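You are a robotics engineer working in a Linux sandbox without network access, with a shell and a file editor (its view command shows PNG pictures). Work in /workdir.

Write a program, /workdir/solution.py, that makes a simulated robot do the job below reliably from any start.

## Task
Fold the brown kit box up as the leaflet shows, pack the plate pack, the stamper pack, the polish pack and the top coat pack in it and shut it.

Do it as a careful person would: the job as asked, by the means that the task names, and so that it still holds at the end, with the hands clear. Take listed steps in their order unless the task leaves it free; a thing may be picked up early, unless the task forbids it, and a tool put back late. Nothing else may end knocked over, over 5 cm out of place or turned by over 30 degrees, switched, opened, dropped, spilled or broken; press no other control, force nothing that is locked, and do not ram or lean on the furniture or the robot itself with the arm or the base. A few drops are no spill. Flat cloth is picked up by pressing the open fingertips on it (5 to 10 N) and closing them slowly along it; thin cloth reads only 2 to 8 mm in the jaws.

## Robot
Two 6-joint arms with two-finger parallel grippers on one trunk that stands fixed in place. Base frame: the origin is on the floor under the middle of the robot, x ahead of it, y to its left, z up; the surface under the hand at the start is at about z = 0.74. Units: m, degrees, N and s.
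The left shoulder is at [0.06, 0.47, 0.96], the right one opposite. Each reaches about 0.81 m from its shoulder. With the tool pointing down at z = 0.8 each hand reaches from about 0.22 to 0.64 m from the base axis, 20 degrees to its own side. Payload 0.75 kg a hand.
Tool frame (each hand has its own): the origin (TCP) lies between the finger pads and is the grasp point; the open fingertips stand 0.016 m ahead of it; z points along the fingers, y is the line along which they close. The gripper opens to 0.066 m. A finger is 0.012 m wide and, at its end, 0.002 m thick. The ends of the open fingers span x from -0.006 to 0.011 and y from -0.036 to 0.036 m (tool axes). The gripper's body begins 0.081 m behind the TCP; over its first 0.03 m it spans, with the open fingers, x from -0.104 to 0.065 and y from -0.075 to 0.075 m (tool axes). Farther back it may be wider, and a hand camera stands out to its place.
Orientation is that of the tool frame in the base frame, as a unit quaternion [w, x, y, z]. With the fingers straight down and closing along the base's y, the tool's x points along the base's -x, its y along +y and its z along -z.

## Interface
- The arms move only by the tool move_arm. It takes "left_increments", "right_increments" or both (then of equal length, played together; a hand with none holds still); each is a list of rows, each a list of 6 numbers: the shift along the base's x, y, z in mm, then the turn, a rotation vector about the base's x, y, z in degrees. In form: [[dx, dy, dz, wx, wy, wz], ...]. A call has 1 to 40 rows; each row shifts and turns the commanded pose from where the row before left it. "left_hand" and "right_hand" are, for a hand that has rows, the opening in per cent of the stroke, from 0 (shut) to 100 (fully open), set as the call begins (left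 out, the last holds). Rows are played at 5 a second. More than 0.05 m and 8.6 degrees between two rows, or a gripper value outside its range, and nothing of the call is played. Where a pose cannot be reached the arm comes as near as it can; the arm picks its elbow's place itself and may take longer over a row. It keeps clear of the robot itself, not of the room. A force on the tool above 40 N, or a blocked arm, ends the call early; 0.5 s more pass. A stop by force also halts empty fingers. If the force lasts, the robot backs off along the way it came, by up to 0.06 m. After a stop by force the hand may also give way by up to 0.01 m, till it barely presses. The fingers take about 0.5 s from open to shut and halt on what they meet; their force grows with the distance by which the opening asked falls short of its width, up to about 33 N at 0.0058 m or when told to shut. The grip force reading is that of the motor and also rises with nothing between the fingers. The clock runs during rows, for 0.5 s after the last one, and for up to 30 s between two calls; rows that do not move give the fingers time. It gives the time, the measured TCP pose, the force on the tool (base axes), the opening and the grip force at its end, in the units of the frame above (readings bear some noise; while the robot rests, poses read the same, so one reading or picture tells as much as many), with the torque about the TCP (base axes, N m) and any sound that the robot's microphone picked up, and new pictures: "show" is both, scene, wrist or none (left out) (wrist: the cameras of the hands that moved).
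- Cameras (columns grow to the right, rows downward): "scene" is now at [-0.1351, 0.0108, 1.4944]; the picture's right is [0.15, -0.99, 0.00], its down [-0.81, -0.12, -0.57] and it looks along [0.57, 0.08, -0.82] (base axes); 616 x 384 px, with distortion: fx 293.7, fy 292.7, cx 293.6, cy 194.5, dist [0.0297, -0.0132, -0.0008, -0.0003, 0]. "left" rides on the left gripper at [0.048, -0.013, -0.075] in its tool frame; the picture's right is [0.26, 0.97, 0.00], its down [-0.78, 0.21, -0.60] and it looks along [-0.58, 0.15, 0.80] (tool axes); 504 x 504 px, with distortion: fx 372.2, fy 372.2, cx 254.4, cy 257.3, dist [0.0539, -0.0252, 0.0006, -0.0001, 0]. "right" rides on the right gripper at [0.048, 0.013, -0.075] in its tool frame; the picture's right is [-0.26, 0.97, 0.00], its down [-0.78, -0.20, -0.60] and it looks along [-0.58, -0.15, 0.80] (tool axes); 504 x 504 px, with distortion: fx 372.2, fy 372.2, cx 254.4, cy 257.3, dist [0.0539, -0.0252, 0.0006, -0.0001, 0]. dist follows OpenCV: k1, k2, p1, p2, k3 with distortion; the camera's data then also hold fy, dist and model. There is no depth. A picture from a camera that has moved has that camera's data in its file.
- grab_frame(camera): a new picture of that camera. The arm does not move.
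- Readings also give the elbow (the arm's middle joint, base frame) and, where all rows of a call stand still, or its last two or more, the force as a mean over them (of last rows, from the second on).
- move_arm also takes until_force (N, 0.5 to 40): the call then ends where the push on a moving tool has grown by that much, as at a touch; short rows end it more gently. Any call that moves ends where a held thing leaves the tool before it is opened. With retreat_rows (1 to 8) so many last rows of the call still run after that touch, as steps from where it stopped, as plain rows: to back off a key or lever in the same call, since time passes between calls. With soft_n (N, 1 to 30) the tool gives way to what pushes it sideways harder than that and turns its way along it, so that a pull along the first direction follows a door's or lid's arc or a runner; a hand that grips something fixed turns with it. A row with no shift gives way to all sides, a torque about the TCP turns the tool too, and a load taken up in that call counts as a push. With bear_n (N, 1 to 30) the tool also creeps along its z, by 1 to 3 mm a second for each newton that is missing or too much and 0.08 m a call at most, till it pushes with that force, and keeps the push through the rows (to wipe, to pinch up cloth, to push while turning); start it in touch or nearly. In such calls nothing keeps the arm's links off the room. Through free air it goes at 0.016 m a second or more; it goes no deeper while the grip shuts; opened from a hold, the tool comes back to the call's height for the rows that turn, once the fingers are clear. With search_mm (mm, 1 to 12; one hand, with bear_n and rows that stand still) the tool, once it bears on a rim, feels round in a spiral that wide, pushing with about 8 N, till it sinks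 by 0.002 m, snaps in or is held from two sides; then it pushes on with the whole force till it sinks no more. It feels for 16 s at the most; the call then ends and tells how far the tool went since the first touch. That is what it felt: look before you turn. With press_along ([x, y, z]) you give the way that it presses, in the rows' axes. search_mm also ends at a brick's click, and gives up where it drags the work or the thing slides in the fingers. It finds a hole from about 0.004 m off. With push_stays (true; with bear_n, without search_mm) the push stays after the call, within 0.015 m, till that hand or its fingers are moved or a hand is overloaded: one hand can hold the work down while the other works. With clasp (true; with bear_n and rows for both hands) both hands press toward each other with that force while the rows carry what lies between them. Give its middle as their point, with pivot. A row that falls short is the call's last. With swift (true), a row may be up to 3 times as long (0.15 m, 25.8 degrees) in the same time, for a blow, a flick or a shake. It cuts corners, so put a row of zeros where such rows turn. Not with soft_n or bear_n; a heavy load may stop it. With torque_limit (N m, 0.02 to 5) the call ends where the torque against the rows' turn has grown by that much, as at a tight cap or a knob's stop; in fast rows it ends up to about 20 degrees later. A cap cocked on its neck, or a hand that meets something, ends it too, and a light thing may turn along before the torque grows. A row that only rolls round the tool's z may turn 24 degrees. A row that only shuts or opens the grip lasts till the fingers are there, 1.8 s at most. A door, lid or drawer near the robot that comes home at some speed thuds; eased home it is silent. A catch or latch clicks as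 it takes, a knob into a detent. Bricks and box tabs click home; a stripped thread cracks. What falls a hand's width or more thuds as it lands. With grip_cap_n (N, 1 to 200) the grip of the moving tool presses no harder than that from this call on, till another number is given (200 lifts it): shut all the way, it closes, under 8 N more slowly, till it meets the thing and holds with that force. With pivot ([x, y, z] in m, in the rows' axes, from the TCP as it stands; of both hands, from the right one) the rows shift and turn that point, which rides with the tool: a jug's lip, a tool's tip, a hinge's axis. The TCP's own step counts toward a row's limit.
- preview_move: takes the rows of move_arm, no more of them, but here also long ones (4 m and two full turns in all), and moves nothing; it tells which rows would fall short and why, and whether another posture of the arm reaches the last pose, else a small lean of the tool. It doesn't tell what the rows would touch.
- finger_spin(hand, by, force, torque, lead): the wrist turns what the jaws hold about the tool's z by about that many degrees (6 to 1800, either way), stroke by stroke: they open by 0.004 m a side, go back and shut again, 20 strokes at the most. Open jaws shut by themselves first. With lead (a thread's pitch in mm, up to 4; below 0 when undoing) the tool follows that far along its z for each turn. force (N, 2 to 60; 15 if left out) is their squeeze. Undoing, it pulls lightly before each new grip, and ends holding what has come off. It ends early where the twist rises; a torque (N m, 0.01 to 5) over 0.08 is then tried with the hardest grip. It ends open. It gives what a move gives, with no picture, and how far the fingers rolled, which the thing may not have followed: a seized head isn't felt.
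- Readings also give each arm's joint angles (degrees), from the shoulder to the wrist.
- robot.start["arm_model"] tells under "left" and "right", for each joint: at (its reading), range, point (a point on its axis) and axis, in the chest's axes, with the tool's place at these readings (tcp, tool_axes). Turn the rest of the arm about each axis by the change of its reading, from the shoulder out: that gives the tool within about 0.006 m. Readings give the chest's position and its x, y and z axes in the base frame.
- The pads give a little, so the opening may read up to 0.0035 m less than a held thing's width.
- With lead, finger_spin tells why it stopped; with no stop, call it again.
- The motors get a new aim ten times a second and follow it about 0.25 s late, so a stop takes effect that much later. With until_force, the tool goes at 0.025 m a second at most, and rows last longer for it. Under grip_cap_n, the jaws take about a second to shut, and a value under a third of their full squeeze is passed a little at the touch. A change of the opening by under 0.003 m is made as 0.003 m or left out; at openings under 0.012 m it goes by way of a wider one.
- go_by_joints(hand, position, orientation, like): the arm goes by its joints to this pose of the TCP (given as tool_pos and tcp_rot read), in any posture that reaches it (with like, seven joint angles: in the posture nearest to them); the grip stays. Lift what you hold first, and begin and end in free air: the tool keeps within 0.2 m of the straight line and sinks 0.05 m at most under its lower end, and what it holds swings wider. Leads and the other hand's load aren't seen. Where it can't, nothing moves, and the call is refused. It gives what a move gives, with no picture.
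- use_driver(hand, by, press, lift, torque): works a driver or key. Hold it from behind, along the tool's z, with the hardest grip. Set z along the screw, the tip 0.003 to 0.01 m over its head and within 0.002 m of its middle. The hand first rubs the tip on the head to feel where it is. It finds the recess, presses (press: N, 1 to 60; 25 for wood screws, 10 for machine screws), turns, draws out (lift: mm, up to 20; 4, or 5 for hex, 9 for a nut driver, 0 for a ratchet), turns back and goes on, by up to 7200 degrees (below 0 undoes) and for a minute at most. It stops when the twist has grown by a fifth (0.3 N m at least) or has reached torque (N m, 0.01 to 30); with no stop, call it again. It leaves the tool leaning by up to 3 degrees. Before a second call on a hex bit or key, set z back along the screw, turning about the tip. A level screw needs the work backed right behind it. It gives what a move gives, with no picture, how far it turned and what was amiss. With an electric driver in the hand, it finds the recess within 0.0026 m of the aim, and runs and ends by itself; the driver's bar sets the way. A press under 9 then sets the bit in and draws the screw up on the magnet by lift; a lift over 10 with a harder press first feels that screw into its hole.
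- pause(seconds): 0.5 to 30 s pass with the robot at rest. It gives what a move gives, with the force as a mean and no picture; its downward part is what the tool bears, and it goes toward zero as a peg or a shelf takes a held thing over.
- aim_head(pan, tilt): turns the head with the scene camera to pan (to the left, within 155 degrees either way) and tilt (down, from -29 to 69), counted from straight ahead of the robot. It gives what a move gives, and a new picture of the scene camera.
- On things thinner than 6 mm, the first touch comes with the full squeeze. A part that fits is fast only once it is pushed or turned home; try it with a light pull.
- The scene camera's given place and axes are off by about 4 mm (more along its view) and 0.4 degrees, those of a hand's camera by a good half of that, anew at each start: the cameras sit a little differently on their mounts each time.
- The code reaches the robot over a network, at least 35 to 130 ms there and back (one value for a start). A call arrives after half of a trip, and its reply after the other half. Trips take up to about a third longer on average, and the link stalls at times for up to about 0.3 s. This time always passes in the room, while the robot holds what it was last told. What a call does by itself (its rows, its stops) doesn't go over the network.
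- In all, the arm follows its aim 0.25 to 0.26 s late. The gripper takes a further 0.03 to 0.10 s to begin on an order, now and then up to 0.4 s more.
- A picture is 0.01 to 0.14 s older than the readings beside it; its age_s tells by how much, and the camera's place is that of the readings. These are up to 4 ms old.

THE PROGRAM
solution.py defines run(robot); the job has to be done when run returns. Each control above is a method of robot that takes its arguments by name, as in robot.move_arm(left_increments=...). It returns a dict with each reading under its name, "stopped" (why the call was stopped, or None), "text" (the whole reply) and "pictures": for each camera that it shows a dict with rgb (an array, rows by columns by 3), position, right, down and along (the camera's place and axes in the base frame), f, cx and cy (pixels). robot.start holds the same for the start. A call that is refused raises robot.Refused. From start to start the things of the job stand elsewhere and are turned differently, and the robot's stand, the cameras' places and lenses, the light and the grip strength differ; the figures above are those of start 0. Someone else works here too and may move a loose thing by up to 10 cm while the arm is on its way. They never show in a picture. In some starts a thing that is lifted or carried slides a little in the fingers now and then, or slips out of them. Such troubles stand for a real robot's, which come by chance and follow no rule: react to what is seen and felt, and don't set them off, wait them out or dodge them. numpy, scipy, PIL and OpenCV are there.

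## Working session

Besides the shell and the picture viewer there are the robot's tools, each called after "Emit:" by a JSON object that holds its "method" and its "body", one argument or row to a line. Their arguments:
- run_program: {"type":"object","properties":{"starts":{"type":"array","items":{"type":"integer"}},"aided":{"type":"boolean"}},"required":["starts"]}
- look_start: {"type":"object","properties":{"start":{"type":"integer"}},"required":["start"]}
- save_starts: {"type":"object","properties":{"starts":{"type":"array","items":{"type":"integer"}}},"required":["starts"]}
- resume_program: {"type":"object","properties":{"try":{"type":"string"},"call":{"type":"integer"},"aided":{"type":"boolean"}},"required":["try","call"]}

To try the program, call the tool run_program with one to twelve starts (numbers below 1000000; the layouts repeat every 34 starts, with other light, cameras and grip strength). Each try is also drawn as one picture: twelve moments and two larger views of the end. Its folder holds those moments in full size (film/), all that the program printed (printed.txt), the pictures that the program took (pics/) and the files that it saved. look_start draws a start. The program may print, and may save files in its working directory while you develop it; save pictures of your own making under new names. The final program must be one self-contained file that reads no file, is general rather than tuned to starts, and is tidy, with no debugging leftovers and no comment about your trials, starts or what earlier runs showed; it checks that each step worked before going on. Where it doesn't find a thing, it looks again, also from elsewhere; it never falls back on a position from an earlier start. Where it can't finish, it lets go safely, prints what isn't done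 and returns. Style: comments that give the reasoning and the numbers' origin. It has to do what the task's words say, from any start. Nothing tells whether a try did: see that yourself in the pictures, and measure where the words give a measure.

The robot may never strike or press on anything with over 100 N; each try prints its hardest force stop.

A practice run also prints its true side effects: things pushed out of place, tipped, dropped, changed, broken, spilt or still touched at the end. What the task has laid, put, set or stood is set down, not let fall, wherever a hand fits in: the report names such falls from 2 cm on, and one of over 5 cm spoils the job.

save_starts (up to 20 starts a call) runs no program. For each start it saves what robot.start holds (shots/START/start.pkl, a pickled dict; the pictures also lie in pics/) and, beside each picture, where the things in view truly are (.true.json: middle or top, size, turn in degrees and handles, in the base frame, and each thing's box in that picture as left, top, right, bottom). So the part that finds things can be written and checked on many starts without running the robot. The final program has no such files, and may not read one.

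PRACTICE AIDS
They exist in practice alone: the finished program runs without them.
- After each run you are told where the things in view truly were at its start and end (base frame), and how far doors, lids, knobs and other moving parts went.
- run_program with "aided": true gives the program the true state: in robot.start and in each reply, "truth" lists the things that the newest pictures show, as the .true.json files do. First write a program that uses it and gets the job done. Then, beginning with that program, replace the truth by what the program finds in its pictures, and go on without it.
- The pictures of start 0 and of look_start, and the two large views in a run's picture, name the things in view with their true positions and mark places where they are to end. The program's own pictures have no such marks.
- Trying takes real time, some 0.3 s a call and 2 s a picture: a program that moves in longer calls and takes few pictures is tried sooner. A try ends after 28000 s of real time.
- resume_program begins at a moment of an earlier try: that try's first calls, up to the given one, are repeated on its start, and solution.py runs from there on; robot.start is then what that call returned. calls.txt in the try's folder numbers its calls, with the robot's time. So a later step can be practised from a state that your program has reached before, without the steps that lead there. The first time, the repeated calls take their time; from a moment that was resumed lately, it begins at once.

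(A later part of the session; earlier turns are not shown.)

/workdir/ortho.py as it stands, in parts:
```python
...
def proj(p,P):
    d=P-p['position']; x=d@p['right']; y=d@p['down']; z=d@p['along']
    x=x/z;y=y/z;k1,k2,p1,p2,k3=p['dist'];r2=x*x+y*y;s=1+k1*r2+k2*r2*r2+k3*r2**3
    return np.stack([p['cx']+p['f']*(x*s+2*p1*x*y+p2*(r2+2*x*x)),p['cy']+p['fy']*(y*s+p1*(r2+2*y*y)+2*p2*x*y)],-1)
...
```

View /workdir/v/a.png

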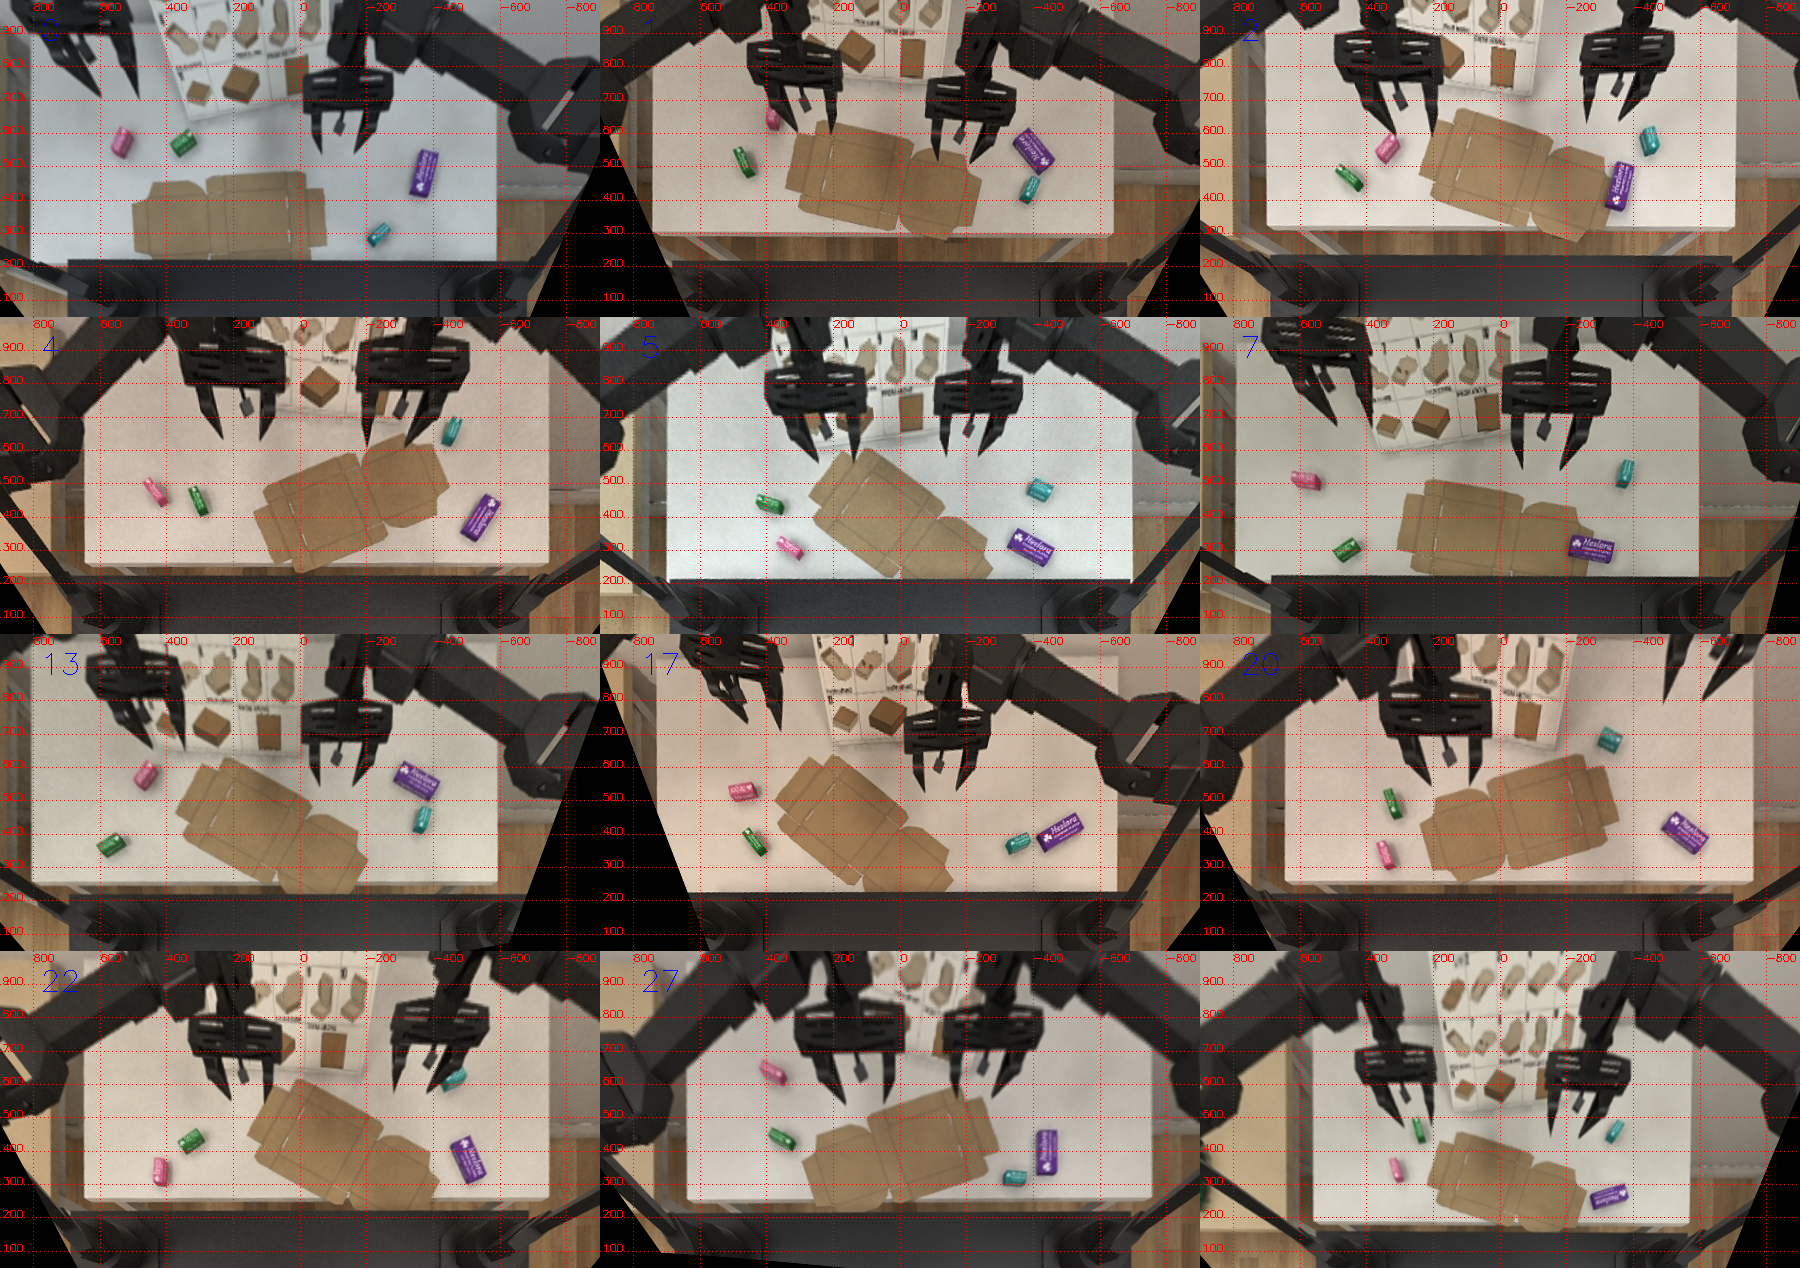

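```bash
cd /workdir; mkdir -p src; cat > src/kin0.py <<'EOF'
import numpy as np, pickle, cv2, time
from scipy.spatial.transform import Rotation as Rot
HANDS=('left','right')
SIDE={'left':1.0,'right':-1.0}
def rx(a): c,s=np.cos(a),np.sin(a); return np.array([[1,0,0],[0,c,-s],[0,s,c]])
def ry(a): c,s=np.cos(a),np.sin(a); return np.array([[c,0,s],[0,1,0],[-s,0,c]])
def rz(a): c,s=np.cos(a),np.sin(a); return np.array([[c,-s,0],[s,c,0],[0,0,1]])
def q2R(q): return Rot.from_quat([q[1],q[2],q[3],q[0]]).as_matrix()
DOWN=np.diag([-1.,1,-1])
rad=np.radians; deg=np.degrees
UP=np.array([0.05955,0,0.3]); L1=np.linalg.norm(UP); A1=np.arctan2(UP[0],UP[2]); L2=0.3; L3=0.1998
TOOL=ry(np.pi/2)@rz(np.pi)   # link axes (x along) -> tool axes
def fk(h,q,full=False):
    s=-SIDE[h]; o=np.array([0.06,0.47*SIDE[h],0.96])
    R1=rz(s*q[0]); R2=R1@ry(q[1]); e=o+R2@UP; R3=R2@ry(q[2]-np.pi/2); w=e+R3[:,0]*L2
    R4=R3@rx(s*q[3]); R5=R4@ry(q[4]); R6=R5@rx(s*q[5]); p=w+R6[:,0]*L3
    if full: return p,R6@TOOL,np.array([o,o,e,w,w,w]),np.array([[0,0,s],R1[:,1],R1[:,1],s*R3[:,0],R4[:,1],s*R5[:,0]])
    return p,R6@TOOL
LO=rad([-175,-104,2,-175,-105,-175]);HI=rad([175,70,178,175,126,175])
def ik(h,p,R,near=None):
    s=-SIDE[h]; o=np.array([0.06,0.47*SIDE[h],0.96]); d=p-R[:,2]*L3-o
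    q1=s*np.arctan2(d[1],d[0]); r=np.hypot(d[0],d[1]); D=np.hypot(r,d[2])
    if D>L1+L2-1e-4: return None
    el=np.arctan2(r,d[2]); q2=el-np.arccos((L1*L1+D*D-L2*L2)/(2*L1*D))-A1
    q3=np.pi-np.arccos((L1*L1+L2*L2-D*D)/(2*L1*L2))+A1
    M=(rz(s*q1)@ry(q2+q3-np.pi/2)).T@R@TOOL.T
    q5=np.arccos(np.clip(M[0,0],-1,1)); q4=np.arctan2(M[1,0],-M[2,0]); q6=np.arctan2(M[0,1],M[0,2])
    w=lambda a:(a+np.pi)%(2*np.pi)-np.pi
    c=[np.array([q1,q2,q3,s*q4,q5,s*q6]),np.array([q1,q2,q3,w(s*q4+np.pi),-q5,w(s*q6+np.pi)])]
    if near is None: return c[0]
    return min(c,key=lambda q:np.abs(q-near).sum())
def joints(r,h): return rad(np.delete(r[h+'_joint angles'],2))
EOF
python3 - <<'EOF'
import sys; sys.path.insert(0,'src')
from kin0 import *
for i in range(4):
    s=pickle.load(open(f'shots/{i}/start.pkl','rb'))
    for h in HANDS:
        q=rad(np.delete(s['arm_model'][h]['at'],2)); p,R=fk(h,q)
        Rm=q2R(s[h+'_tcp_rot'])
        print(np.round((p-s[h+'_tool_pos'])*1000,1),np.round(Rot.from_matrix(R@Rm.T).as_rotvec(degrees=True),2),np.round(deg(ik(h,p,R)-q),2))
EOF
```

```text
[-0.3  0.2 -0. ] [  -3.3     1.68 -179.94] [ 0. -0. -0.  0.  0.  0.]
[ 0.1  0.2 -0.1] [  -2.57   -3.56 -179.88] [-0.  0. -0. -0.  0.  0.]
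[-0.2  0.2 -0.1] [  -2.96    2.6  -179.95] [ 0.  0. -0.  0.  0.  0.]
[-0.   0.  -0.1] [  -2.54   -3.17 -179.85] [ 0.  0.  0. -0. -0.  0.]
[ 0.  -0.1 -0.1] [  2.52  -3.12 179.92] [ 0. -0.  0.  0. -0.  0.]
[-0.  -0.  -0.3] [  -2.63   -2.21 -179.91] [ 0.  0.  0.  0. -0.  0.]
[-0.2  0.3 -0.1] [  -2.66    2.52 -179.96] [ 0. -0.  0. -0.  0.  0.]
[ 0.1  0.2 -0.2] [  -2.19   -3.48 -179.93] [ 0. -0. -0. -0.  0.  0.]
```

```bash
cd /workdir; sed -i 's/TOOL=ry(np.pi\/2)@rz(np.pi)/TOOL=ry(np.pi\/2)/' src/kin0.py
cat > src/e1.py <<'EOF'
def run(robot):
    st=robot.start; log=[]
    cmd={h:(np.array(st[h+'_tool_pos']),q2R(st[h+'_tcp_rot'])) for h in HANDS}
    last=[st]
    def go(T,show=None,hold=2,**k):
        rows={};n=1
        for h,(p,R) in T.items():
            p0,R0=cmd[h]; rv=Rot.from_matrix(R@R0.T).as_rotvec(degrees=True)
            n=max(n,int(max(np.linalg.norm(p-p0)/0.03,np.linalg.norm(rv)/7))+1)
        for h,(p,R) in T.items():
            p0,R0=cmd[h]; rv=Rot.from_matrix(R@R0.T).as_rotvec(degrees=True)
            rows[h+'_increments']=[list((p-p0)/n*1000)+list(rv/n)]*n+[[0]*6]*hold
            cmd[h]=(p,R)
        if show: k['show']=show
        r=robot.move_arm(**rows,**k); last[0]=r
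        log.append((dict(cmd),r))
        if r['stopped']: print(r['stopped'])
        return r
    rng=np.random.default_rng(int(abs(st['left_tool_pos'][0])*1e4))
    bx=[t for t in st['truth'] if t['name']=='brown kit box'][0]['centre']
    home={h:(np.array([0.35,0.38*SIDE[h],1.0]),DOWN) for h in HANDS}
    go(home)
    for h in HANDS:
        for i in range(9):
            while True:
                p=np.array([bx[0]+rng.uniform(-.1,.03),rng.uniform(-.15,.25) if h=='left' else rng.uniform(-.25,.15),rng.uniform(0.83,0.93)])
                az=np.arctan2(p[1]-0.47*SIDE[h],p[0]-.06)
                R=rz(az)@ry(-rad(rng.uniform(-15,35)))@rx(rad(rng.uniform(-25,25)))@rz(rad(rng.uniform(-80,80)))@DOWN
                q=ik(h,p,R)
                if q is None or (q<LO+.1).any() or (q>HI-.1).any() or q[2]<rad(25): continue
                c=p+R@[0.048,0,-0.075]; a=R@[-0.58,0.15*SIDE[h],0.8]
                if a[2]>-0.6: continue
                t=c+a*(0.74-c[2])/a[2]
                if abs(t[0]-bx[0])<0.12 and abs(t[1]-bx[1]+0.08)<0.25: break
            go({h:(p,R)},show='wrist')
            for j in range(2):
                go({h:(p+rng.normal(0,.006,3),Rot.from_rotvec(rng.normal(0,.02,3)).as_matrix()@R)},show='wrist' if j and i%3==0 else None)
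            if i==0: log.append((dict(cmd),robot.pause(seconds=5)))
        go({h:home[h]})
    for c,r in log:
        if not r.get('pictures'): r.pop('truth',None)
    pickle.dump((st,log),open('log.pkl','wb'))
    print('done')
EOF
cat src/kin0.py src/e1.py > solution.py
```

```text
(no output)
```

Emit:
{"method": "run_program", "body": {
  "starts": [1,3,8],
  "aided": true
}}

```text
start 1: the program ran to its end; ended at 120 s after 59 calls; force stops 0; side effects: none; picture: runs/004_start1/film.png
truly, at the start (base frame, m): brown kit box middle [0.481, 0.132, 0.741], turned 167.0 degrees; plate pack middle [0.548, -0.4, 0.749], turned 40.0 degrees; brown kit box inside top [0.481, 0.131, 0.742], turned 167.0 degrees; stamper pack middle [0.429, -0.386, 0.753], turned -25.0 degrees; polish pack middle [0.507, 0.464, 0.753], turned -156.0 degrees; top coat pack middle [0.651, 0.375, 0.753], turned 170.0 degrees; brown kit box right lid wing middle [0.323, -0.08, 0.741], turned to 0.0 degrees (shut 90.0, open 0.0); brown kit box right side middle [0.366, 0.158, 0.741], turned to 0.0 degrees (shut 90.0, open 0.0); brown kit box lid middle [0.429, -0.1, 0.741], turned to 0.0 degrees (shut 90.0, open 0.0); brown kit box right front ear middle [0.393, 0.276, 0.741], turned to -0.0 degrees (shut 90.0, open 0.0); brown kit box lid flap middle [0.405, -0.21, 0.741], turned to 0.0 degrees (shut 90.0, open 0.0); brown kit box right back ear middle [0.341, 0.04, 0.741], turned to 0.0 degrees (shut 90.0, open 0.0); brown kit box front wall middle [0.507, 0.25, 0.741], turned to -0.0 degrees (shut 90.0, open 0.0); brown kit box wall top middle [0.513, 0.278, 0.741], turned to -0.0 degrees (shut 90.0, open 0.0); brown kit box back wall middle [0.455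, 0.014, 0.741], turned to -0.0 degrees (shut 90.0, open 0.0); brown kit box inner wall middle [0.519, 0.305, 0.741], turned to -0.0 degrees (shut 90.0, open 0.0)
truly, at the end (base frame, m): brown kit box middle [0.481, 0.132, 0.741], turned 167.0 degrees; plate pack middle [0.548, -0.4, 0.749], turned 40.0 degrees; brown kit box inside top [0.481, 0.131, 0.742], turned 167.0 degrees; stamper pack middle [0.429, -0.386, 0.753], turned -25.0 degrees; polish pack middle [0.507, 0.464, 0.753], turned -156.0 degrees; top coat pack middle [0.651, 0.375, 0.753], turned 170.0 degrees; brown kit box lid flap middle [0.405, -0.21, 0.741], turned to 0.0 degrees (shut 90.0, open 0.0); brown kit box inner wall middle [0.519, 0.305, 0.741], turned to -0.0 degrees (shut 90.0, open 0.0); brown kit box right front ear middle [0.393, 0.276, 0.741], turned to -0.0 degrees (shut 90.0, open 0.0); brown kit box wall top middle [0.513, 0.278, 0.741], turned to -0.0 degrees (shut 90.0, open 0.0); brown kit box front wall middle [0.507, 0.25, 0.741], turned to -0.0 degrees (shut 90.0, open 0.0); brown kit box lid middle [0.429, -0.1, 0.741], turned to 0.0 degrees (shut 90.0, open 0.0); brown kit box right lid wing middle [0.323, -0.08, 0.741], turned to 0.0 degrees (shut 90.0, open 0.0); brown kit box left lid wing middle [0.534, -0.127, 0.741], turned to 0.0 degrees (shut 90.0, open 0.0); brown kit box left front ear middle [0.621, 0.226, 0.741], turned to -0.0 degrees (shut 90.0, open 0.0); brown kit box right side middle [0.366, 0.158, 0.741], turned to 0.0 degrees (shut 90.0, open 0.0)
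truly, parts that move: brown kit box right lid wing turns from 90 (shut) to 0 (open) degrees: 0 at the start, 0 to 0 on the way, 0 at the end; brown kit box right side turns from 90 (shut) to 0 (open) degrees: 0 at the start, 0 to 0 on the way, 0 at the end; brown kit box lid turns from 90 (shut) to 0 (open) degrees: 0 at the start, 0 to 0 on the way, 0 at the end; brown kit box right front ear turns from 90 (shut) to 0 (open) degrees: -0 at the start, -0 to -0 on the way, -0 at the end; brown kit box lid flap turns from 90 (shut) to 0 (open) degrees: 0 at the start, 0 to 0 on the way, 0 at the end; brown kit box right back ear turns from 90 (shut) to 0 (open) degrees: 0 at the start, 0 to 0 on the way, 0 at the end; brown kit box front wall turns from 90 (shut) to 0 (open) degrees: -0 at the start, -0 to -0 on the way, -0 at the end; brown kit box wall top turns from 90 (shut) to 0 (open) degrees: -0 at the start, -0 to -0 on the way, -0 at the end
done

start 3: the program ran to its end; ended at 114 s after 59 calls; force stops 0; side effects: none; picture: runs/004_start3/film.png
truly, at the start (base frame, m): brown kit box middle [0.416, 0.059, 0.741], turned 163.0 degrees; plate pack middle [0.347, -0.395, 0.749], turned 107.0 degrees; brown kit box inside top [0.416, 0.057, 0.742], turned 163.0 degrees; stamper pack middle [0.579, -0.411, 0.753], turned -32.0 degrees; polish pack middle [0.581, 0.299, 0.753], turned -165.0 degrees; top coat pack middle [0.437, 0.38, 0.753], turned 15.0 degrees; brown kit box right front ear middle [0.34, 0.209, 0.741], turned to -0.0 degrees (shut 90.0, open 0.0); brown kit box front wall middle [0.451, 0.174, 0.741], turned to -0.0 degrees (shut 90.0, open 0.0); brown kit box wall top middle [0.46, 0.201, 0.741], turned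 to -0.0 degrees (shut 90.0, open 0.0); brown kit box inner wall middle [0.468, 0.228, 0.741], turned to -0.0 degrees (shut 90.0, open 0.0); brown kit box lid middle [0.346, -0.169, 0.741], turned to 0.0 degrees (shut 90.0, open 0.0); brown kit box right side middle [0.304, 0.093, 0.741], turned to 0.0 degrees (shut 90.0, open 0.0); brown kit box right lid wing middle [0.242, -0.141, 0.741], turned to 0.0 degrees (shut 90.0, open 0.0); brown kit box back wall middle [0.381, -0.057, 0.741], turned to -0.0 degrees (shut 90.0, open 0.0); brown kit box right back ear middle [0.269, -0.022, 0.741], turned to 0.0 degrees (shut 90.0, open 0.0); brown kit box lid flap middle [0.313, -0.277, 0.741], turned to 0.0 degrees (shut 90.0, open 0.0)
truly, at the end (base frame, m): brown kit box middle [0.416, 0.059, 0.741], turned 163.0 degrees; plate pack middle [0.347, -0.395, 0.749], turned 107.0 degrees; brown kit box inside top [0.416, 0.057, 0.742], turned 163.0 degrees; stamper pack middle [0.579, -0.411, 0.753], turned -32.0 degrees; polish pack middle [0.581, 0.299, 0.753], turned -165.0 degrees; top coat pack middle [0.437, 0.38, 0.753], turned 15.0 degrees; brown kit box lid flap middle [0.313, -0.277, 0.741], turned to 0.0 degrees (shut 90.0, open 0.0); brown kit box right front ear middle [0.34, 0.209, 0.741], turned to -0.0 degrees (shut 90.0, open 0.0); brown kit box inner wall middle [0.468, 0.228, 0.741], turned to -0.0 degrees (shut 90.0, open 0.0); brown kit box left lid wing middle [0.449, -0.204, 0.741], turned to 0.0 degrees (shut 90.0, open 0.0); brown kit box lid middle [0.346, -0.169, 0.741], turned to 0.0 degrees (shut 90.0, open 0.0); brown kit box wall top middle [0.46, 0.201, 0.741], turned to -0.0 degrees (shut 90.0, open 0.0); brown kit box front wall middle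 [0.451, 0.174, 0.741], turned to -0.0 degrees (shut 90.0, open 0.0); brown kit box right lid wing middle [0.242, -0.141, 0.741], turned to 0.0 degrees (shut 90.0, open 0.0); brown kit box right side middle [0.304, 0.093, 0.741], turned to 0.0 degrees (shut 90.0, open 0.0); brown kit box back wall middle [0.381, -0.057, 0.741], turned to -0.0 degrees (shut 90.0, open 0.0)
truly, parts that move: brown kit box right front ear turns from 90 (shut) to 0 (open) degrees: -0 at the start, -0 to -0 on the way, -0 at the end; brown kit box front wall turns from 90 (shut) to 0 (open) degrees: -0 at the start, -0 to -0 on the way, -0 at the end; brown kit box wall top turns from 90 (shut) to 0 (open) degrees: -0 at the start, -0 to -0 on the way, -0 at the end; brown kit box inner wall turns from 90 (shut) to 0 (open) degrees: -0 at the start, -0 to -0 on the way, -0 at the end; brown kit box lid turns from 90 (shut) to 0 (open) degrees: 0 at the start, 0 to 0 on the way, 0 at the end; brown kit box right side turns from 90 (shut) to 0 (open) degrees: 0 at the start, 0 to 0 on the way, 0 at the end; brown kit box right lid wing turns from 90 (shut) to 0 (open) degrees: 0 at the start, 0 to 0 on the way, 0 at the end; brown kit box back wall turns from 90 (shut) to 0 (open) degrees: -0 at the start, -0 to -0 on the way, -0 at the end
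done

start 8: the program ran to its end; ended at 113 s after 59 calls; force stops 0; side effects: none; picture: runs/004_start8/film.png
truly, at the start (base frame, m): brown kit box middle [0.405, -0.005, 0.741], turned 168.0 degrees; plate pack middle [0.509, -0.352, 0.75], turned -180.0 degrees; brown kit box inside top [0.405, -0.006, 0.742], turned 168.0 degrees; stamper pack middle [0.364, -0.327, 0.755], turned 160.0 degrees; polish pack middle [0.44, 0.286, 0.753], turned 135.0 degrees; top coat pack middle [0.375, 0.421, 0.753], turned -165.0 degrees; brown kit box right front ear middle [0.315, 0.138, 0.741], turned to -0.0 degrees (shut 90.0, open 0.0); brown kit box wall top middle [0.435, 0.141, 0.741], turned to -0.0 degrees (shut 90.0, open 0.0); brown kit box front wall middle [0.43, 0.114, 0.741], turned to -0.0 degrees (shut 90.0, open 0.0); brown kit box inner wall middle [0.441, 0.169, 0.741], turned to -0.0 degrees (shut 90.0, open 0.0); brown kit box right back ear middle [0.267, -0.099, 0.741], turned to 0.0 degrees (shut 90.0, open 0.0); brown kit box right side middle [0.291, 0.019, 0.741], turned to -0.0 degrees (shut 90.0, open 0.0); brown kit box right lid wing middle [0.251, -0.22, 0.741], turned to 0.0 degrees (shut 90.0, open 0.0); brown kit box back wall middle [0.381, -0.123, 0.741], turned to 0.0 degrees (shut 90.0, open 0.0); brown kit box lid middle [0.358, -0.238, 0.741], turned to -0.0 degrees (shut 90.0, open 0.0); brown kit box left front ear middle [0.544, 0.091, 0.741], turned to 0.0 degrees (shut 90.0, open 0.0)
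truly, at the end (base frame, m): brown kit box middle [0.405, -0.005, 0.741], turned 168.0 degrees; plate pack middle [0.509, -0.352, 0.75], turned -180.0 degrees; brown kit box inside top [0.405, -0.006, 0.742], turned 168.0 degrees; stamper pack middle [0.364, -0.327, 0.755], turned 160.0 degrees; polish pack middle [0.44, 0.286, 0.753], turned 135.0 degrees; top coat pack middle [0.375, 0.421, 0.753], turned -165.0 degrees; brown kit box lid flap middle [0.335, -0.348, 0.741], turned to 0.0 degrees (shut 90.0, open 0.0); brown kit box lid middle [0.358, -0.238, 0.741], turned to -0.0 degrees (shut 90.0, open 0.0); brown kit box left lid wing middle [0.463, -0.263, 0.741], turned to -0.0 degrees (shut 90.0, open 0.0); brown kit box right lid wing middle [0.251, -0.22, 0.741], turned to 0.0 degrees (shut 90.0, open 0.0); brown kit box inner wall middle [0.441, 0.169, 0.741], turned to -0.0 degrees (shut 90.0, open 0.0); brown kit box right front ear middle [0.315, 0.138, 0.741], turned to -0.0 degrees (shut 90.0, open 0.0); brown kit box wall top middle [0.435, 0.141, 0.741], turned to -0.0 degrees (shut 90.0, open 0.0); brown kit box back wall middle [0.381, -0.123, 0.741], turned to 0.0 degrees (shut 90.0, open 0.0); brown kit box left back ear middle [0.496, -0.146, 0.741], turned to 0.0 degrees (shut 90.0, open 0.0); brown kit box front wall middle [0.43, 0.114, 0.741], turned to -0.0 degrees (shut 90.0, open 0.0)
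truly, parts that move: brown kit box right front ear turns from 90 (shut) to 0 (open) degrees: -0 at the start, -0 to -0 on the way, -0 at the end; brown kit box wall top turns from 90 (shut) to 0 (open) degrees: -0 at the start, -0 to -0 on the way, -0 at the end; brown kit box front wall turns from 90 (shut) to 0 (open) degrees: -0 at the start, -0 to -0 on the way, -0 at the end; brown kit box inner wall turns from 90 (shut) to 0 (open) degrees: -0 at the start, -0 to -0 on the way, -0 at the end; brown kit box right back ear turns from 90 (shut) to 0 (open) degrees: 0 at the start, 0 to 0 on the way, 0 at the end; brown kit box right side turns from 90 (shut) to 0 (open) degrees: -0 at the start, -0 to -0 on the way, -0 at the end; brown kit box right lid wing turns from 90 (shut) to 0 (open) degrees: 0 at the start, 0 to 0 on the way, 0 at the end; brown kit box back wall turns from 90 (shut) to 0 (open) degrees: 0 at the start, 0 to 0 on the way, 0 at the end
done
```

```bash
cd /workdir; ls runs runs/*start1
```

```text
runs:
003_start0
004_start1
004_start3
004_start8

runs/004_start1:
calls.txt
film
film.png
log.pkl
pics
printed.txt
solution.py
```

```bash
cd /workdir; python3 - <<'EOF'
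import sys; sys.path.insert(0,'src')
from kin0 import *
np.set_printoptions(precision=2,suppress=True,linewidth=200)
st,log=pickle.load(open('runs/004_start1/log.pkl','rb'))
prev={h:joints(st,h) for h in HANDS};pc={h:None for h in HANDS}
for c,r in log[:31]:
    h='left'
    qm=ik(h,np.array(r[h+'_tool_pos']),q2R(r[h+'_tcp_rot']),joints(r,h)); qc=ik(h,*c[h],qm)
    print('q',deg(qm).round(0),'dq',deg(qm-prev[h]).round(1),'err',deg(qm-qc), (np.array(r[h+'_tool_pos'])-c[h][0])*1000, r[h+'_contact_force'],'truth' in r)
    prev[h]=qm
EOF
```

```text
q [ 17.  -9. 111.   0.  78.  17.] dq [-25.2 -24.7  29.4   0.3  -5.8 -25. ] err [ 0.19  0.39 -0.96  0.29  0.71  0.13] [ 1.5 -2.6  2.8] [8.1, -3.7, 2.1] False
q [ 47.  65.  21. -20. 105. -74.] dq [ 29.3  73.8 -89.6 -20.1  27.4 -91.2] err [-0.67  3.15 -6.21  1.26  4.46 -1.29] [-0.69  2.55 -0.98] [-11.7, 13.0, 0.0] True
q [ 47.  66.  20. -21. 106. -74.] dq [ 0.   0.8 -1.3 -0.8  0.9  0.3] err [ 0.45 -1.38  3.1   1.72 -0.44 -0.43] [-9.72 -3.65 -2.93] [-11.1, 11.0, -0.1] False
q [ 48.  63.  29. -20. 101. -73.] dq [ 1.1 -3.2  9.1  0.8 -5.4  0.1] err [ 0.04  0.78  1.24  1.66  0.28 -1.3 ] [ -8.53   0.8  -14.98] [17.0, -18.5, -1.1] True
q [ 48.  62.  29. -20. 101. -73.] dq [-0.  -0.1  0.1  0.  -0.1  0.2] err [ 0.04  0.65  1.34  1.69  0.22 -1.13] [ -8.53   0.7  -14.28] [14.1, -14.7, -2.1] FalseAttributeError: 'NoneType' object has no attribute 'degrees'

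The above exception was the direct cause of the following exception:

Traceback (most recent call last):
  File "<stdin>", line 9, in <module>
TypeError: loop of ufunc does not support argument 0 of type NoneType which has no callable degrees method
```

```bash
cd /workdir; python3 - <<'EOF'
import sys; sys.path.insert(0,'src')
from kin0 import *
np.set_printoptions(precision=2,suppress=True,linewidth=200)
st,log=pickle.load(open('runs/004_start8/log.pkl','rb'))
prev={h:joints(st,h) for h in HANDS};pc={h:None for h in HANDS}
for c,r in log[:30]:
    h='left'
    qm=ik(h,np.array(r[h+'_tool_pos']),q2R(r[h+'_tcp_rot']),joints(r,h)); qc=ik(h,*c[h],qm)
    if qc is None: print('none'); continue
    print(deg(qm).round(0),deg(qm-prev[h]).round(1),deg(qm-qc), ((np.array(r[h+'_tool_pos'])-c[h][0])*1000).round(0))
    prev[h]=qm
print(log[1][1]['text'][-700:])
print(log[1][1].keys())
EOF
```

```text
[ 17.  -9. 111.   0.  78.  17.] [-33.2 -17.2  27.9   0.5 -11.7 -33.1] [-0.16  0.39 -0.72  0.47  0.66 -0.15] [ 1. -1.  2.]
[64. 42. 53. -4. 81. 65.] [ 46.6  50.4 -57.9  -4.    3.4  47.6] [ 0.2  -0.71  1.89 -0.52 -0.59  0.14] [-2.  4. -3.]
[63. 41. 57. -5. 79. 64.] [-0.7 -0.3  3.7 -1.2 -2.2 -0.5] [ 0.34  0.61  1.34 -0.18 -0.84  0.17] [ -4.   1. -13.]
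[65. 43. 51. -4. 81. 65.] [ 1.7  1.8 -5.7  0.5  1.8  0.5] [ 0.08 -0.52  1.51 -0.55 -0.46  0.15] [-1.  4. -3.]
[65. 43. 51. -4. 81. 65.] [-0.   0.1 -0.1  0.1 -0.1 -0.1] [ 0.07 -0.44  1.4  -0.5  -0.52  0.02] [-0.  3. -3.]
[ 58.  48.  52. -15.  87. -34.] [ -6.9   5.    0.8 -11.1   6.2 -98.2] [-0.08  0.75 -0.41  1.5   0.71 -0.38] [-5. -0. -6.]
[ 58.  48.  54. -17.  84. -34.] [-0.  -0.2  2.6 -1.8 -3.3 -0.2] [-0.29  1.75 -0.83  1.56  1.05 -1.59] [ -4.   2. -14.]
[ 58.  47.  54. -16.  85. -35.] [-0.2 -0.5 -0.1  1.3  0.9 -1.2] [-0.01  1.76  0.04  1.02  0.75 -0.58] [ -6.   3. -17.]
[ 52.  20. 116. -41.  28. -12.] [ -5.1 -27.7  62.  -25.2 -56.6  22.7] [-0.55  0.5  -0.9   5.08  0.49 -5.71] [-1.  0. -4.]
[ 50.  19. 119. -43.  26. -11.] [-2.2 -0.5  2.5 -1.5 -2.5  1.4] [-0.4   0.36 -0.62  5.75  0.49 -6.6 ] [-3.  1. -4.]
[ 52.  19. 119. -44.  28.  -9.] [ 2.1 -0.2  0.1 -1.3  2.   1.6] [-1.    0.24  0.14  4.87 -0.05 -5.66] [-3.  7. -6.]
[ 51.  31.  74.  22.  74. -49.] [ -1.1  12.2 -45.   65.8  46.5 -39.4] [-0.16  0.19  0.67  1.22  0.78 -0.45] [-5.  2. -4.]
[ 51.  31.  77.  22.  72. -50.] [-0.5 -0.6  3.2  0.1 -2.6 -1.7] [-0.13  1.61 -0.4   0.83  1.06 -0.22] [ -3.   1. -11.]
[ 51.  33.  72.  22.  77. -49.] [ 0.2  1.9 -5.5 -0.2  5.1  1.6] [-0.73  0.37  0.26  1.14  1.17 -0.93] [-1.  5. -3.]
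[ 54.  38.  71.  -3.  52. -74.] [  3.5   5.1  -0.6 -25.2 -24.9 -25.3] [-0.81  0.67 -1.7   1.88  2.6  -1.7 ] [2. 3. 0.]
[ 55.  39.  68.  -3.  54. -75.] [ 0.   1.7 -2.7  0.   2.3 -1.2] [-0.64  0.55 -0.62  1.39  2.19 -1.33] [-0.  6. -5.]
[ 55.  34.  79.  -4.  47. -74.] [ 0.1 -4.9 10.6 -0.3 -7.3  1.4] [-0.99  1.9  -1.36  2.22  2.11 -2.62] [  2.   5. -13.]
[ 58.  34.  72. -22.  74. -41.] [  2.9  -0.6  -7.4 -17.9  27.5  32.6] [-0.93  0.67 -0.4   1.96  1.22 -2.19] [-0.  6. -6.]
[ 57.  36.  67. -20.  77. -44.] [-0.5  2.1 -5.2  1.5  2.7 -2.5] [-0.25  0.28 -0.17  1.27  1.05 -1.23] [-3.  2. -3.]
[ 59.  36.  71. -22.  73. -39.] [ 1.6 -0.4  4.6 -2.  -3.9  4.8] [-0.78  1.72 -1.25  2.01  1.23 -2.29] [  0.   2. -11.]
[ 38.   8. 118.  18.  40. -24.] [-20.7 -27.2  46.7  39.7 -33.2  15.4] [-0.3   0.45  0.06  1.69  0.59 -1.83] [-3. -0. -3.]
[ 37.   8. 119.  19.  39. -27.] [-0.4 -0.2  0.7  1.3 -0.5 -3.1] [-0.28  0.48 -0.18  1.4   1.04 -1.45] [-3. -0. -2.]
[ 39.   7. 118.  16.  41. -23.] [ 1.4 -0.9 -0.2 -2.7  1.9  4. ] [-0.68  0.36  0.93  1.54  0.48 -1.71] [-5.  5. -7.]
[ 62.  41.  66. -11.  54. -59.] [ 23.2  33.2 -52.5 -26.8  12.3 -35.9] [-0.73  0.4  -0.4   2.18  1.82 -1.92] [-0.  6. -5.]
[ 61.  41.  66.  -8.  53. -62.] [-1.   0.1 -0.1  3.  -0.4 -3.8] [-0.21  0.58 -1.33  2.11  2.16 -1.72] [-3.  0. -1.]
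[ 62.  41.  69. -12.  50. -59.] [ 1.3 -0.1  2.8 -4.5 -3.2  3.3] [-0.64  1.74 -1.52  2.21  2.09 -2.25] [  1.   3. -12.]
[ 30.   7. 125.  42.  45. -10.] [-32.1 -33.5  56.3  54.4  -5.1  48.9] [ 0.27  0.23  0.09  0.63 -0.25 -0.54] [-1. -2. -1.]
[ 29.   6. 128.  47.  42. -17.] [-1.4 -0.8  2.7  4.7 -3.1 -6.6] [ 0.19 -0.01  0.25  0.49  0.09 -0.1 ] [-2. -1. -0.]
[ 31.   5. 127.  41.  45.  -8.] [ 2.3 -1.1 -0.7 -5.7  2.7  8.9] [-0.44 -0.09  1.11  0.39  0.09 -0.11] [-4.  5. -4.]
[ 17.  -9. 112.   1.  78.  17.] [-13.8 -14.3 -14.7 -40.6  33.3  24.6] [ 0.25  0.06  0.4   0.79  0.5  -0.49] [-5. -3. -2.]
0.08, 0.0, -0.13]
left_finger_gap: 0.066
left_finger_force: 0.1
left_joint angles: [63.7, 41.5, 0.0, 53.3, -3.5, 81.4, 64.5]
left_elbow: [0.1678, 0.252, 1.145]
right_tool_pos: [0.3502, -0.3786, 1.0023]
right_tcp_rot: [-0.002, 0.002, 1.0, 0.004]
right_contact_force: [4.4, 2.9, 3.0]
right_mean force: [4.89, 2.69, 1.78]
right_wrist_torque: [-0.09, 0.1, -0.09]
right_finger_gap: 0.066
right_finger_force: 0.0
right_joint angles: [17.1, -9.0, 0.0, 111.3, 0.6, 78.0, 17.1]
right_elbow: [0.0711, -0.4671, 1.266]
left joints allow a turn about the tool's z of: [240.0, -110.0]
chest position: [0.0001, 0.0, 0.9599]
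chest axes: [[1.0, 0.0, 0.0], [0.0, 1.0, 0.0], [0.0, 0.0, 1.0]]
head pan, tilt: [2.7, 59.0]
dict_keys(['stopped', 'text', 'clock', 'left_tool_pos', 'left_tcp_rot', 'left_contact_force', 'left_mean force', 'left_wrist_torque', 'left_finger_gap', 'left_finger_force', 'left_joint angles', 'left_elbow', 'right_tool_pos', 'right_tcp_rot', 'right_contact_force', 'right_mean force', 'right_wrist_torque', 'right_finger_gap', 'right_finger_force', 'right_joint angles', 'right_elbow', "left joints allow a turn about the tool's z of", 'chest position', 'chest axes', 'head pan, tilt', 'truth', 'pictures'])
```

```bash
cd /workdir; cat > fit1.py <<'EOF'
import sys; sys.path.insert(0,'src')
from kin0 import *
from ortho import proj
from scipy.ndimage import map_coordinates
np.set_printoptions(precision=2,suppress=True,linewidth=200)
half=[(0,-201.1),(87.3,-201.1),(87.3,-151),(91,-147),(92,-151),(135,-151),(143,-136),(143.2,-92),(143.2,92),(142.5,130),(133,148),(92,148),(88,150),(87.5,152),(103,160),(117,176),(129,199),(129,309),(87.5,324),(87.5,328.7),(85,329),(72,373),(0,373)]
OUT=np.array(half+[(-x,y) for x,y in half[-2:0:-1]])/1000
def brown(rgb):
    a=cv2.GaussianBlur(rgb.astype(np.float32),(0,0),0.8)+4
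    return (a[...,0]-a[...,2])/(a[...,0]+a[...,2]), a.mean(2)
def samples(step=0.004):
    P=[];N=[]
    for a,b in zip(OUT,np.roll(OUT,-1,0)):
        L=np.linalg.norm(b-a)
        if L<0.01: continue
        n=int(L/step); t=(np.arange(n)+.5)/n
        P.append(a+t[:,None]*(b-a)); d=(b-a)/L; N.append(np.tile([d[1],-d[0]],(n,1)))
    return np.vstack(P),np.vstack(N)
def moved(p,x,c):
    R=Rot.from_rotvec(x[:3]).as_matrix(); q=dict(p)
    for k in('right','down','along'): q[k]=R@p[k]
    q['position']=c+R@(p['position']-c)+x[3:]; return q
def fit(p,pose,tcp):
    b,v=brown(p['rgb']); P,N=samples(); R=rz(pose[2])
    P3=np.c_[P,P[:,0]*0+.0012]@R.T+[pose[0],pose[1],.74]; N3=np.c_[N,N[:,0]*0]@R.T
    dark=cv2.dilate((v<55).astype(np.uint8),np.ones((7,7)))
    x=np.zeros(6)
    for it,rng in enumerate([40,40,30,20,12,8,5,4,3,3]):
        q=moved(p,x,tcp); uv=proj(q,P3); 
        T3=np.cross([0,0,1],N3); t=proj(q,P3+T3*.001)-uv; t/=np.linalg.norm(t,axis=1)[:,None]; n=np.c_[t[:,1],-t[:,0]]
        n*=np.sign(((proj(q,P3+N3*.001)-uv)*n).sum(1))[:,None]
        ok=(uv>3).all(1)&(uv<500).all(1)&((P3-q['position'])@q['along']>.03)
        s=np.arange(-rng-3,rng+3.1,.5); S=uv[:,None]+s[None,:,None]*n[:,None]
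        B=map_coordinates(b,[S[...,1],S[...,0]],order=1,mode='nearest'); V=map_coordinates(v,[S[...,1],S[...,0]],order=1,mode='nearest'); Dk=map_coordinates(dark,[S[...,1],S[...,0]],order=0,cval=1)
        g=(B[:,:-6]-B[:,6:])*(Dk[:,3:-3]==0)*(B[:,6:]<b0(b,v)-.09); k=g.argmax(1); i=np.arange(len(k)); ok&=(g[i,k]>.06)&(k>0)&(k<g.shape[1]-1)
        kk=np.clip(k,1,g.shape[1]-2); den=g[i,kk-1]-2*g[i,kk]+g[i,kk+1]; d=s[3:-3][k]+.25*(g[i,kk-1]-g[i,kk+1])/np.where(den<0,den,-1)
        if ok.sum()<25: return None
        J=np.stack([((proj(moved(p,x+np.eye(6)[j]*1e-5,tcp),P3)-uv)*n).sum(1)/1e-5 for j in range(6)],1)[ok]; r=d[ok]
        dx=np.zeros(6); W0=np.diag([1/.06]*3+[1/.008]*3)**2
        for k in range(10):
            e=r-J@dx; sg=max(.6,rng/6); w=1/(1+(e/sg)**2)/sg**2
            H=J.T@(J*w[:,None])+W0; dx=np.linalg.solve(H,J.T@(w*r)-W0@x)
        x+=dx
    return x,np.sqrt(np.diag(np.linalg.inv(H))),np.median(abs(e)),ok.sum(),proj(moved(p,x,tcp),P3),ok
def b0(b,v): return np.percentile(b[v>70],90)
if __name__=='__main__':
  Y=pickle.load(open('poses.pkl','rb')); res=[]; ims=[]
  for s in (1,3,8):
    st,log=pickle.load(open(f'runs/004_start{s}/log.pkl','rb'))
    for c,r in log:
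        for h,p in r.get('pictures',{}).items():
            o=fit(p,Y[s],np.array(r[h+'_tool_pos']))
            if o is None: continue
            q=joints(r,h); pf,Rf=fk(h,q)
            if s==8: print(h[0],deg(q).round(0),'rot',deg(o[0][:3]).round(1),'tr',(o[0][3:]*1000).round(1),'sd',(o[1][3:]*1000).round(1),round(o[2],2),o[3],((pf-r[h+'_tool_pos'])*1000).round(0))
            res.append((s,h,c[h],r,o))
            im=p['rgb'][...,::-1].copy()
            for u,k in zip(o[4],o[5]): 
                if abs(u).max()<1e3: cv2.circle(im,(int(u[0]),int(u[1])),1,(0,255,0) if k else (0,0,255),-1)
            if s==8: ims.append(cv2.resize(im,(300,300),interpolation=cv2.INTER_AREA))
  pickle.dump(res,open('fit1.pkl','wb'))
  ims+=[ims[0]*0]*(-len(ims)%6)
  cv2.imwrite('v/a.png',np.vstack([np.hstack(ims[k:k+6]) for k in range(0,len(ims),6)]))
EOF
python3 fit1.py
```

```text
l [64. 42. 53. -4. 81. 64.] rot [-2.8 -3.6  2.3] tr [-13.2 -12.5  -8.2] sd [1.4 2.2 2. ] 0.18 92 [-0.  0.  1.]
l [65. 43. 51. -4. 81. 64.] rot [-2.7 -1.8  2.1] tr [ -8.7 -12.9  -1. ] sd [3.1 3.2 4.3] 0.19 89 [-0.  0. -1.]
l [ 58.  48.  52. -15.  87. -34.] rot [-3.4 -6.2  1. ] tr [-12.4  -6.1 -13.7] sd [0.9 1.7 1.2] 0.68 96 [ 0. -0.  0.]
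l [ 53.  20. 116. -41.  28. -12.] rot [-3.5 -0.4  0.3] tr [ -9.6 -14.   -1.8] sd [0.2 0.1 0.3] 0.63 191 [-0.  0. -0.]
l [ 51.  31.  74.  22.  74. -49.] rot [-3.2  1.6 -0.4] tr [13.5 17.8  2. ] sd [3.1 2.2 3. ] 0.29 48 [-0. -0.  0.]
l [ 51.  33.  72.  22.  77. -49.] rot [-1.6 -2.4  4.5] tr [-10.9 -15.8 -17.6] sd [0.6 0.5 0.7] 0.25 56 [ 1.  0. -0.]
l [ 54.  38.  71.  -4.  52. -74.] rot [-3.4 -2.2  1.5] tr [ -3.3 -14.4  -5.3] sd [0.7 0.4 0.7] 0.36 104 [ 0.  0. -0.]
l [ 58.  34.  72. -22.  74. -41.] rot [-2.5 -1.2  0.6] tr [ -0.6 -10.8   1.5] sd [1.1 0.6 0.4] 0.53 147 [-0. -0.  0.]
l [ 38.   8. 118.  18.  40. -24.] rot [-1.  -2.1  2.6] tr [-3.8 -6.7  0.5] sd [0.3 0.2 0.5] 0.26 164 [-0.  0.  0.]
l [ 39.   7. 119.  16.  41. -23.] rot [-0.9 -2.2  2.6] tr [-4.  -7.3  0.7] sd [0.2 0.1 0.4] 0.3 194 [-0.  0. -0.]
l [ 62.  41.  66. -11.  54. -58.] rot [-2.3 -1.6  1.5] tr [-11.7  -8.9   5.2] sd [2.8 0.9 2. ] 0.65 88 [ 0.  0. -0.]
l [ 30.   7. 125.  42.  45. -10.] rot [ 1.  -1.9  3.3] tr [-5.3 -4.2 -3.3] sd [0.3 0.4 0.6] 0.26 147 [-0. -0. -0.]
r [ 57.  45.  58.  17.  80. -46.] rot [-0.4  4.1  2. ] tr [ 11.3 -10.4  16.1] sd [0.6 1.3 0.8] 0.51 83 [-0. -0. -0.]
r [ 57.  45.  57.  18.  80. -47.] rot [-0.1  3.7  1.7] tr [ 9.  -9.3 13.8] sd [1.4 1.4 2.5] 0.45 78 [-1.  0. -0.]
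r [ 52.  19. 104. -16.  69.   4.] rot [-0.5  1.3 -1. ] tr [-0.1 -1.9  0.6] sd [1.3 2.  1.1] 0.26 91 [-0.  0. -0.]
r [54. 24. 91. -1. 63. 20.] rot [ 0.   0.8 -0.6] tr [-2.6 -5.3  0.8] sd [1.  2.9 0.9] 0.3 98 [-1.  0.  0.]
r [ 41.  16.  96.  -5.  79. -12.] rot [ 0.6  1.5 -0.2] tr [-0.9 -1.3  2. ] sd [0.7 0.4 0.2] 0.37 135 [-0. -0. -1.]
r [ 40.  13. 100.  -5.  76. -12.] rot [ 0.8  1.7 -0.2] tr [-0.1 -2.3  1.8] sd [0.6 0.3 0.2] 0.35 164 [ 0. -0. -0.]
r [ 39.  15. 104.  12.  76.  -3.] rot [ 0.8 -2.  -0.8] tr [-10.7   3.7  -8.4] sd [1.1 0.7 0.9] 0.43 96 [-0. -0.  0.]
r [56. 41. 60. -1. 77. 41.] rot [-0.6  0.3 -0.7] tr [-2.2 -1.4 -0.5] sd [3.3 6.6 3. ] 0.29 72 [ 0.  0. -0.]
r [ 50.  13. 119.  -4.  40. -39.] rot [ 0.1  2.3 -0.5] tr [ 3.6 -8.2  3.3] sd [0.4 0.2 0.4] 0.26 145 [ 0. -0. -0.]
r [ 48.  15. 117.  -4.  39. -40.] rot [ 0.3  2.2 -0.4] tr [ 3.2 -9.3  2.7] sd [0.4 0.4 0.3] 0.28 143 [-0.  0. -0.]
r [61. 49. 40. -7. 93. 22.] rot [-0.7  1.9 -0.2] tr [ 0.6 -2.1  3.6] sd [1.2 3.6 0.6] 0.3 100 [-0.  0. -0.]
r [ 48.  15. 102.   1.  56.  26.] rot [-1.7 -2.5 -1.8] tr [-15.4   6.1  -5.6] sd [2.2 2.3 5.4] 0.32 99 [-0. -0. -0.]
```

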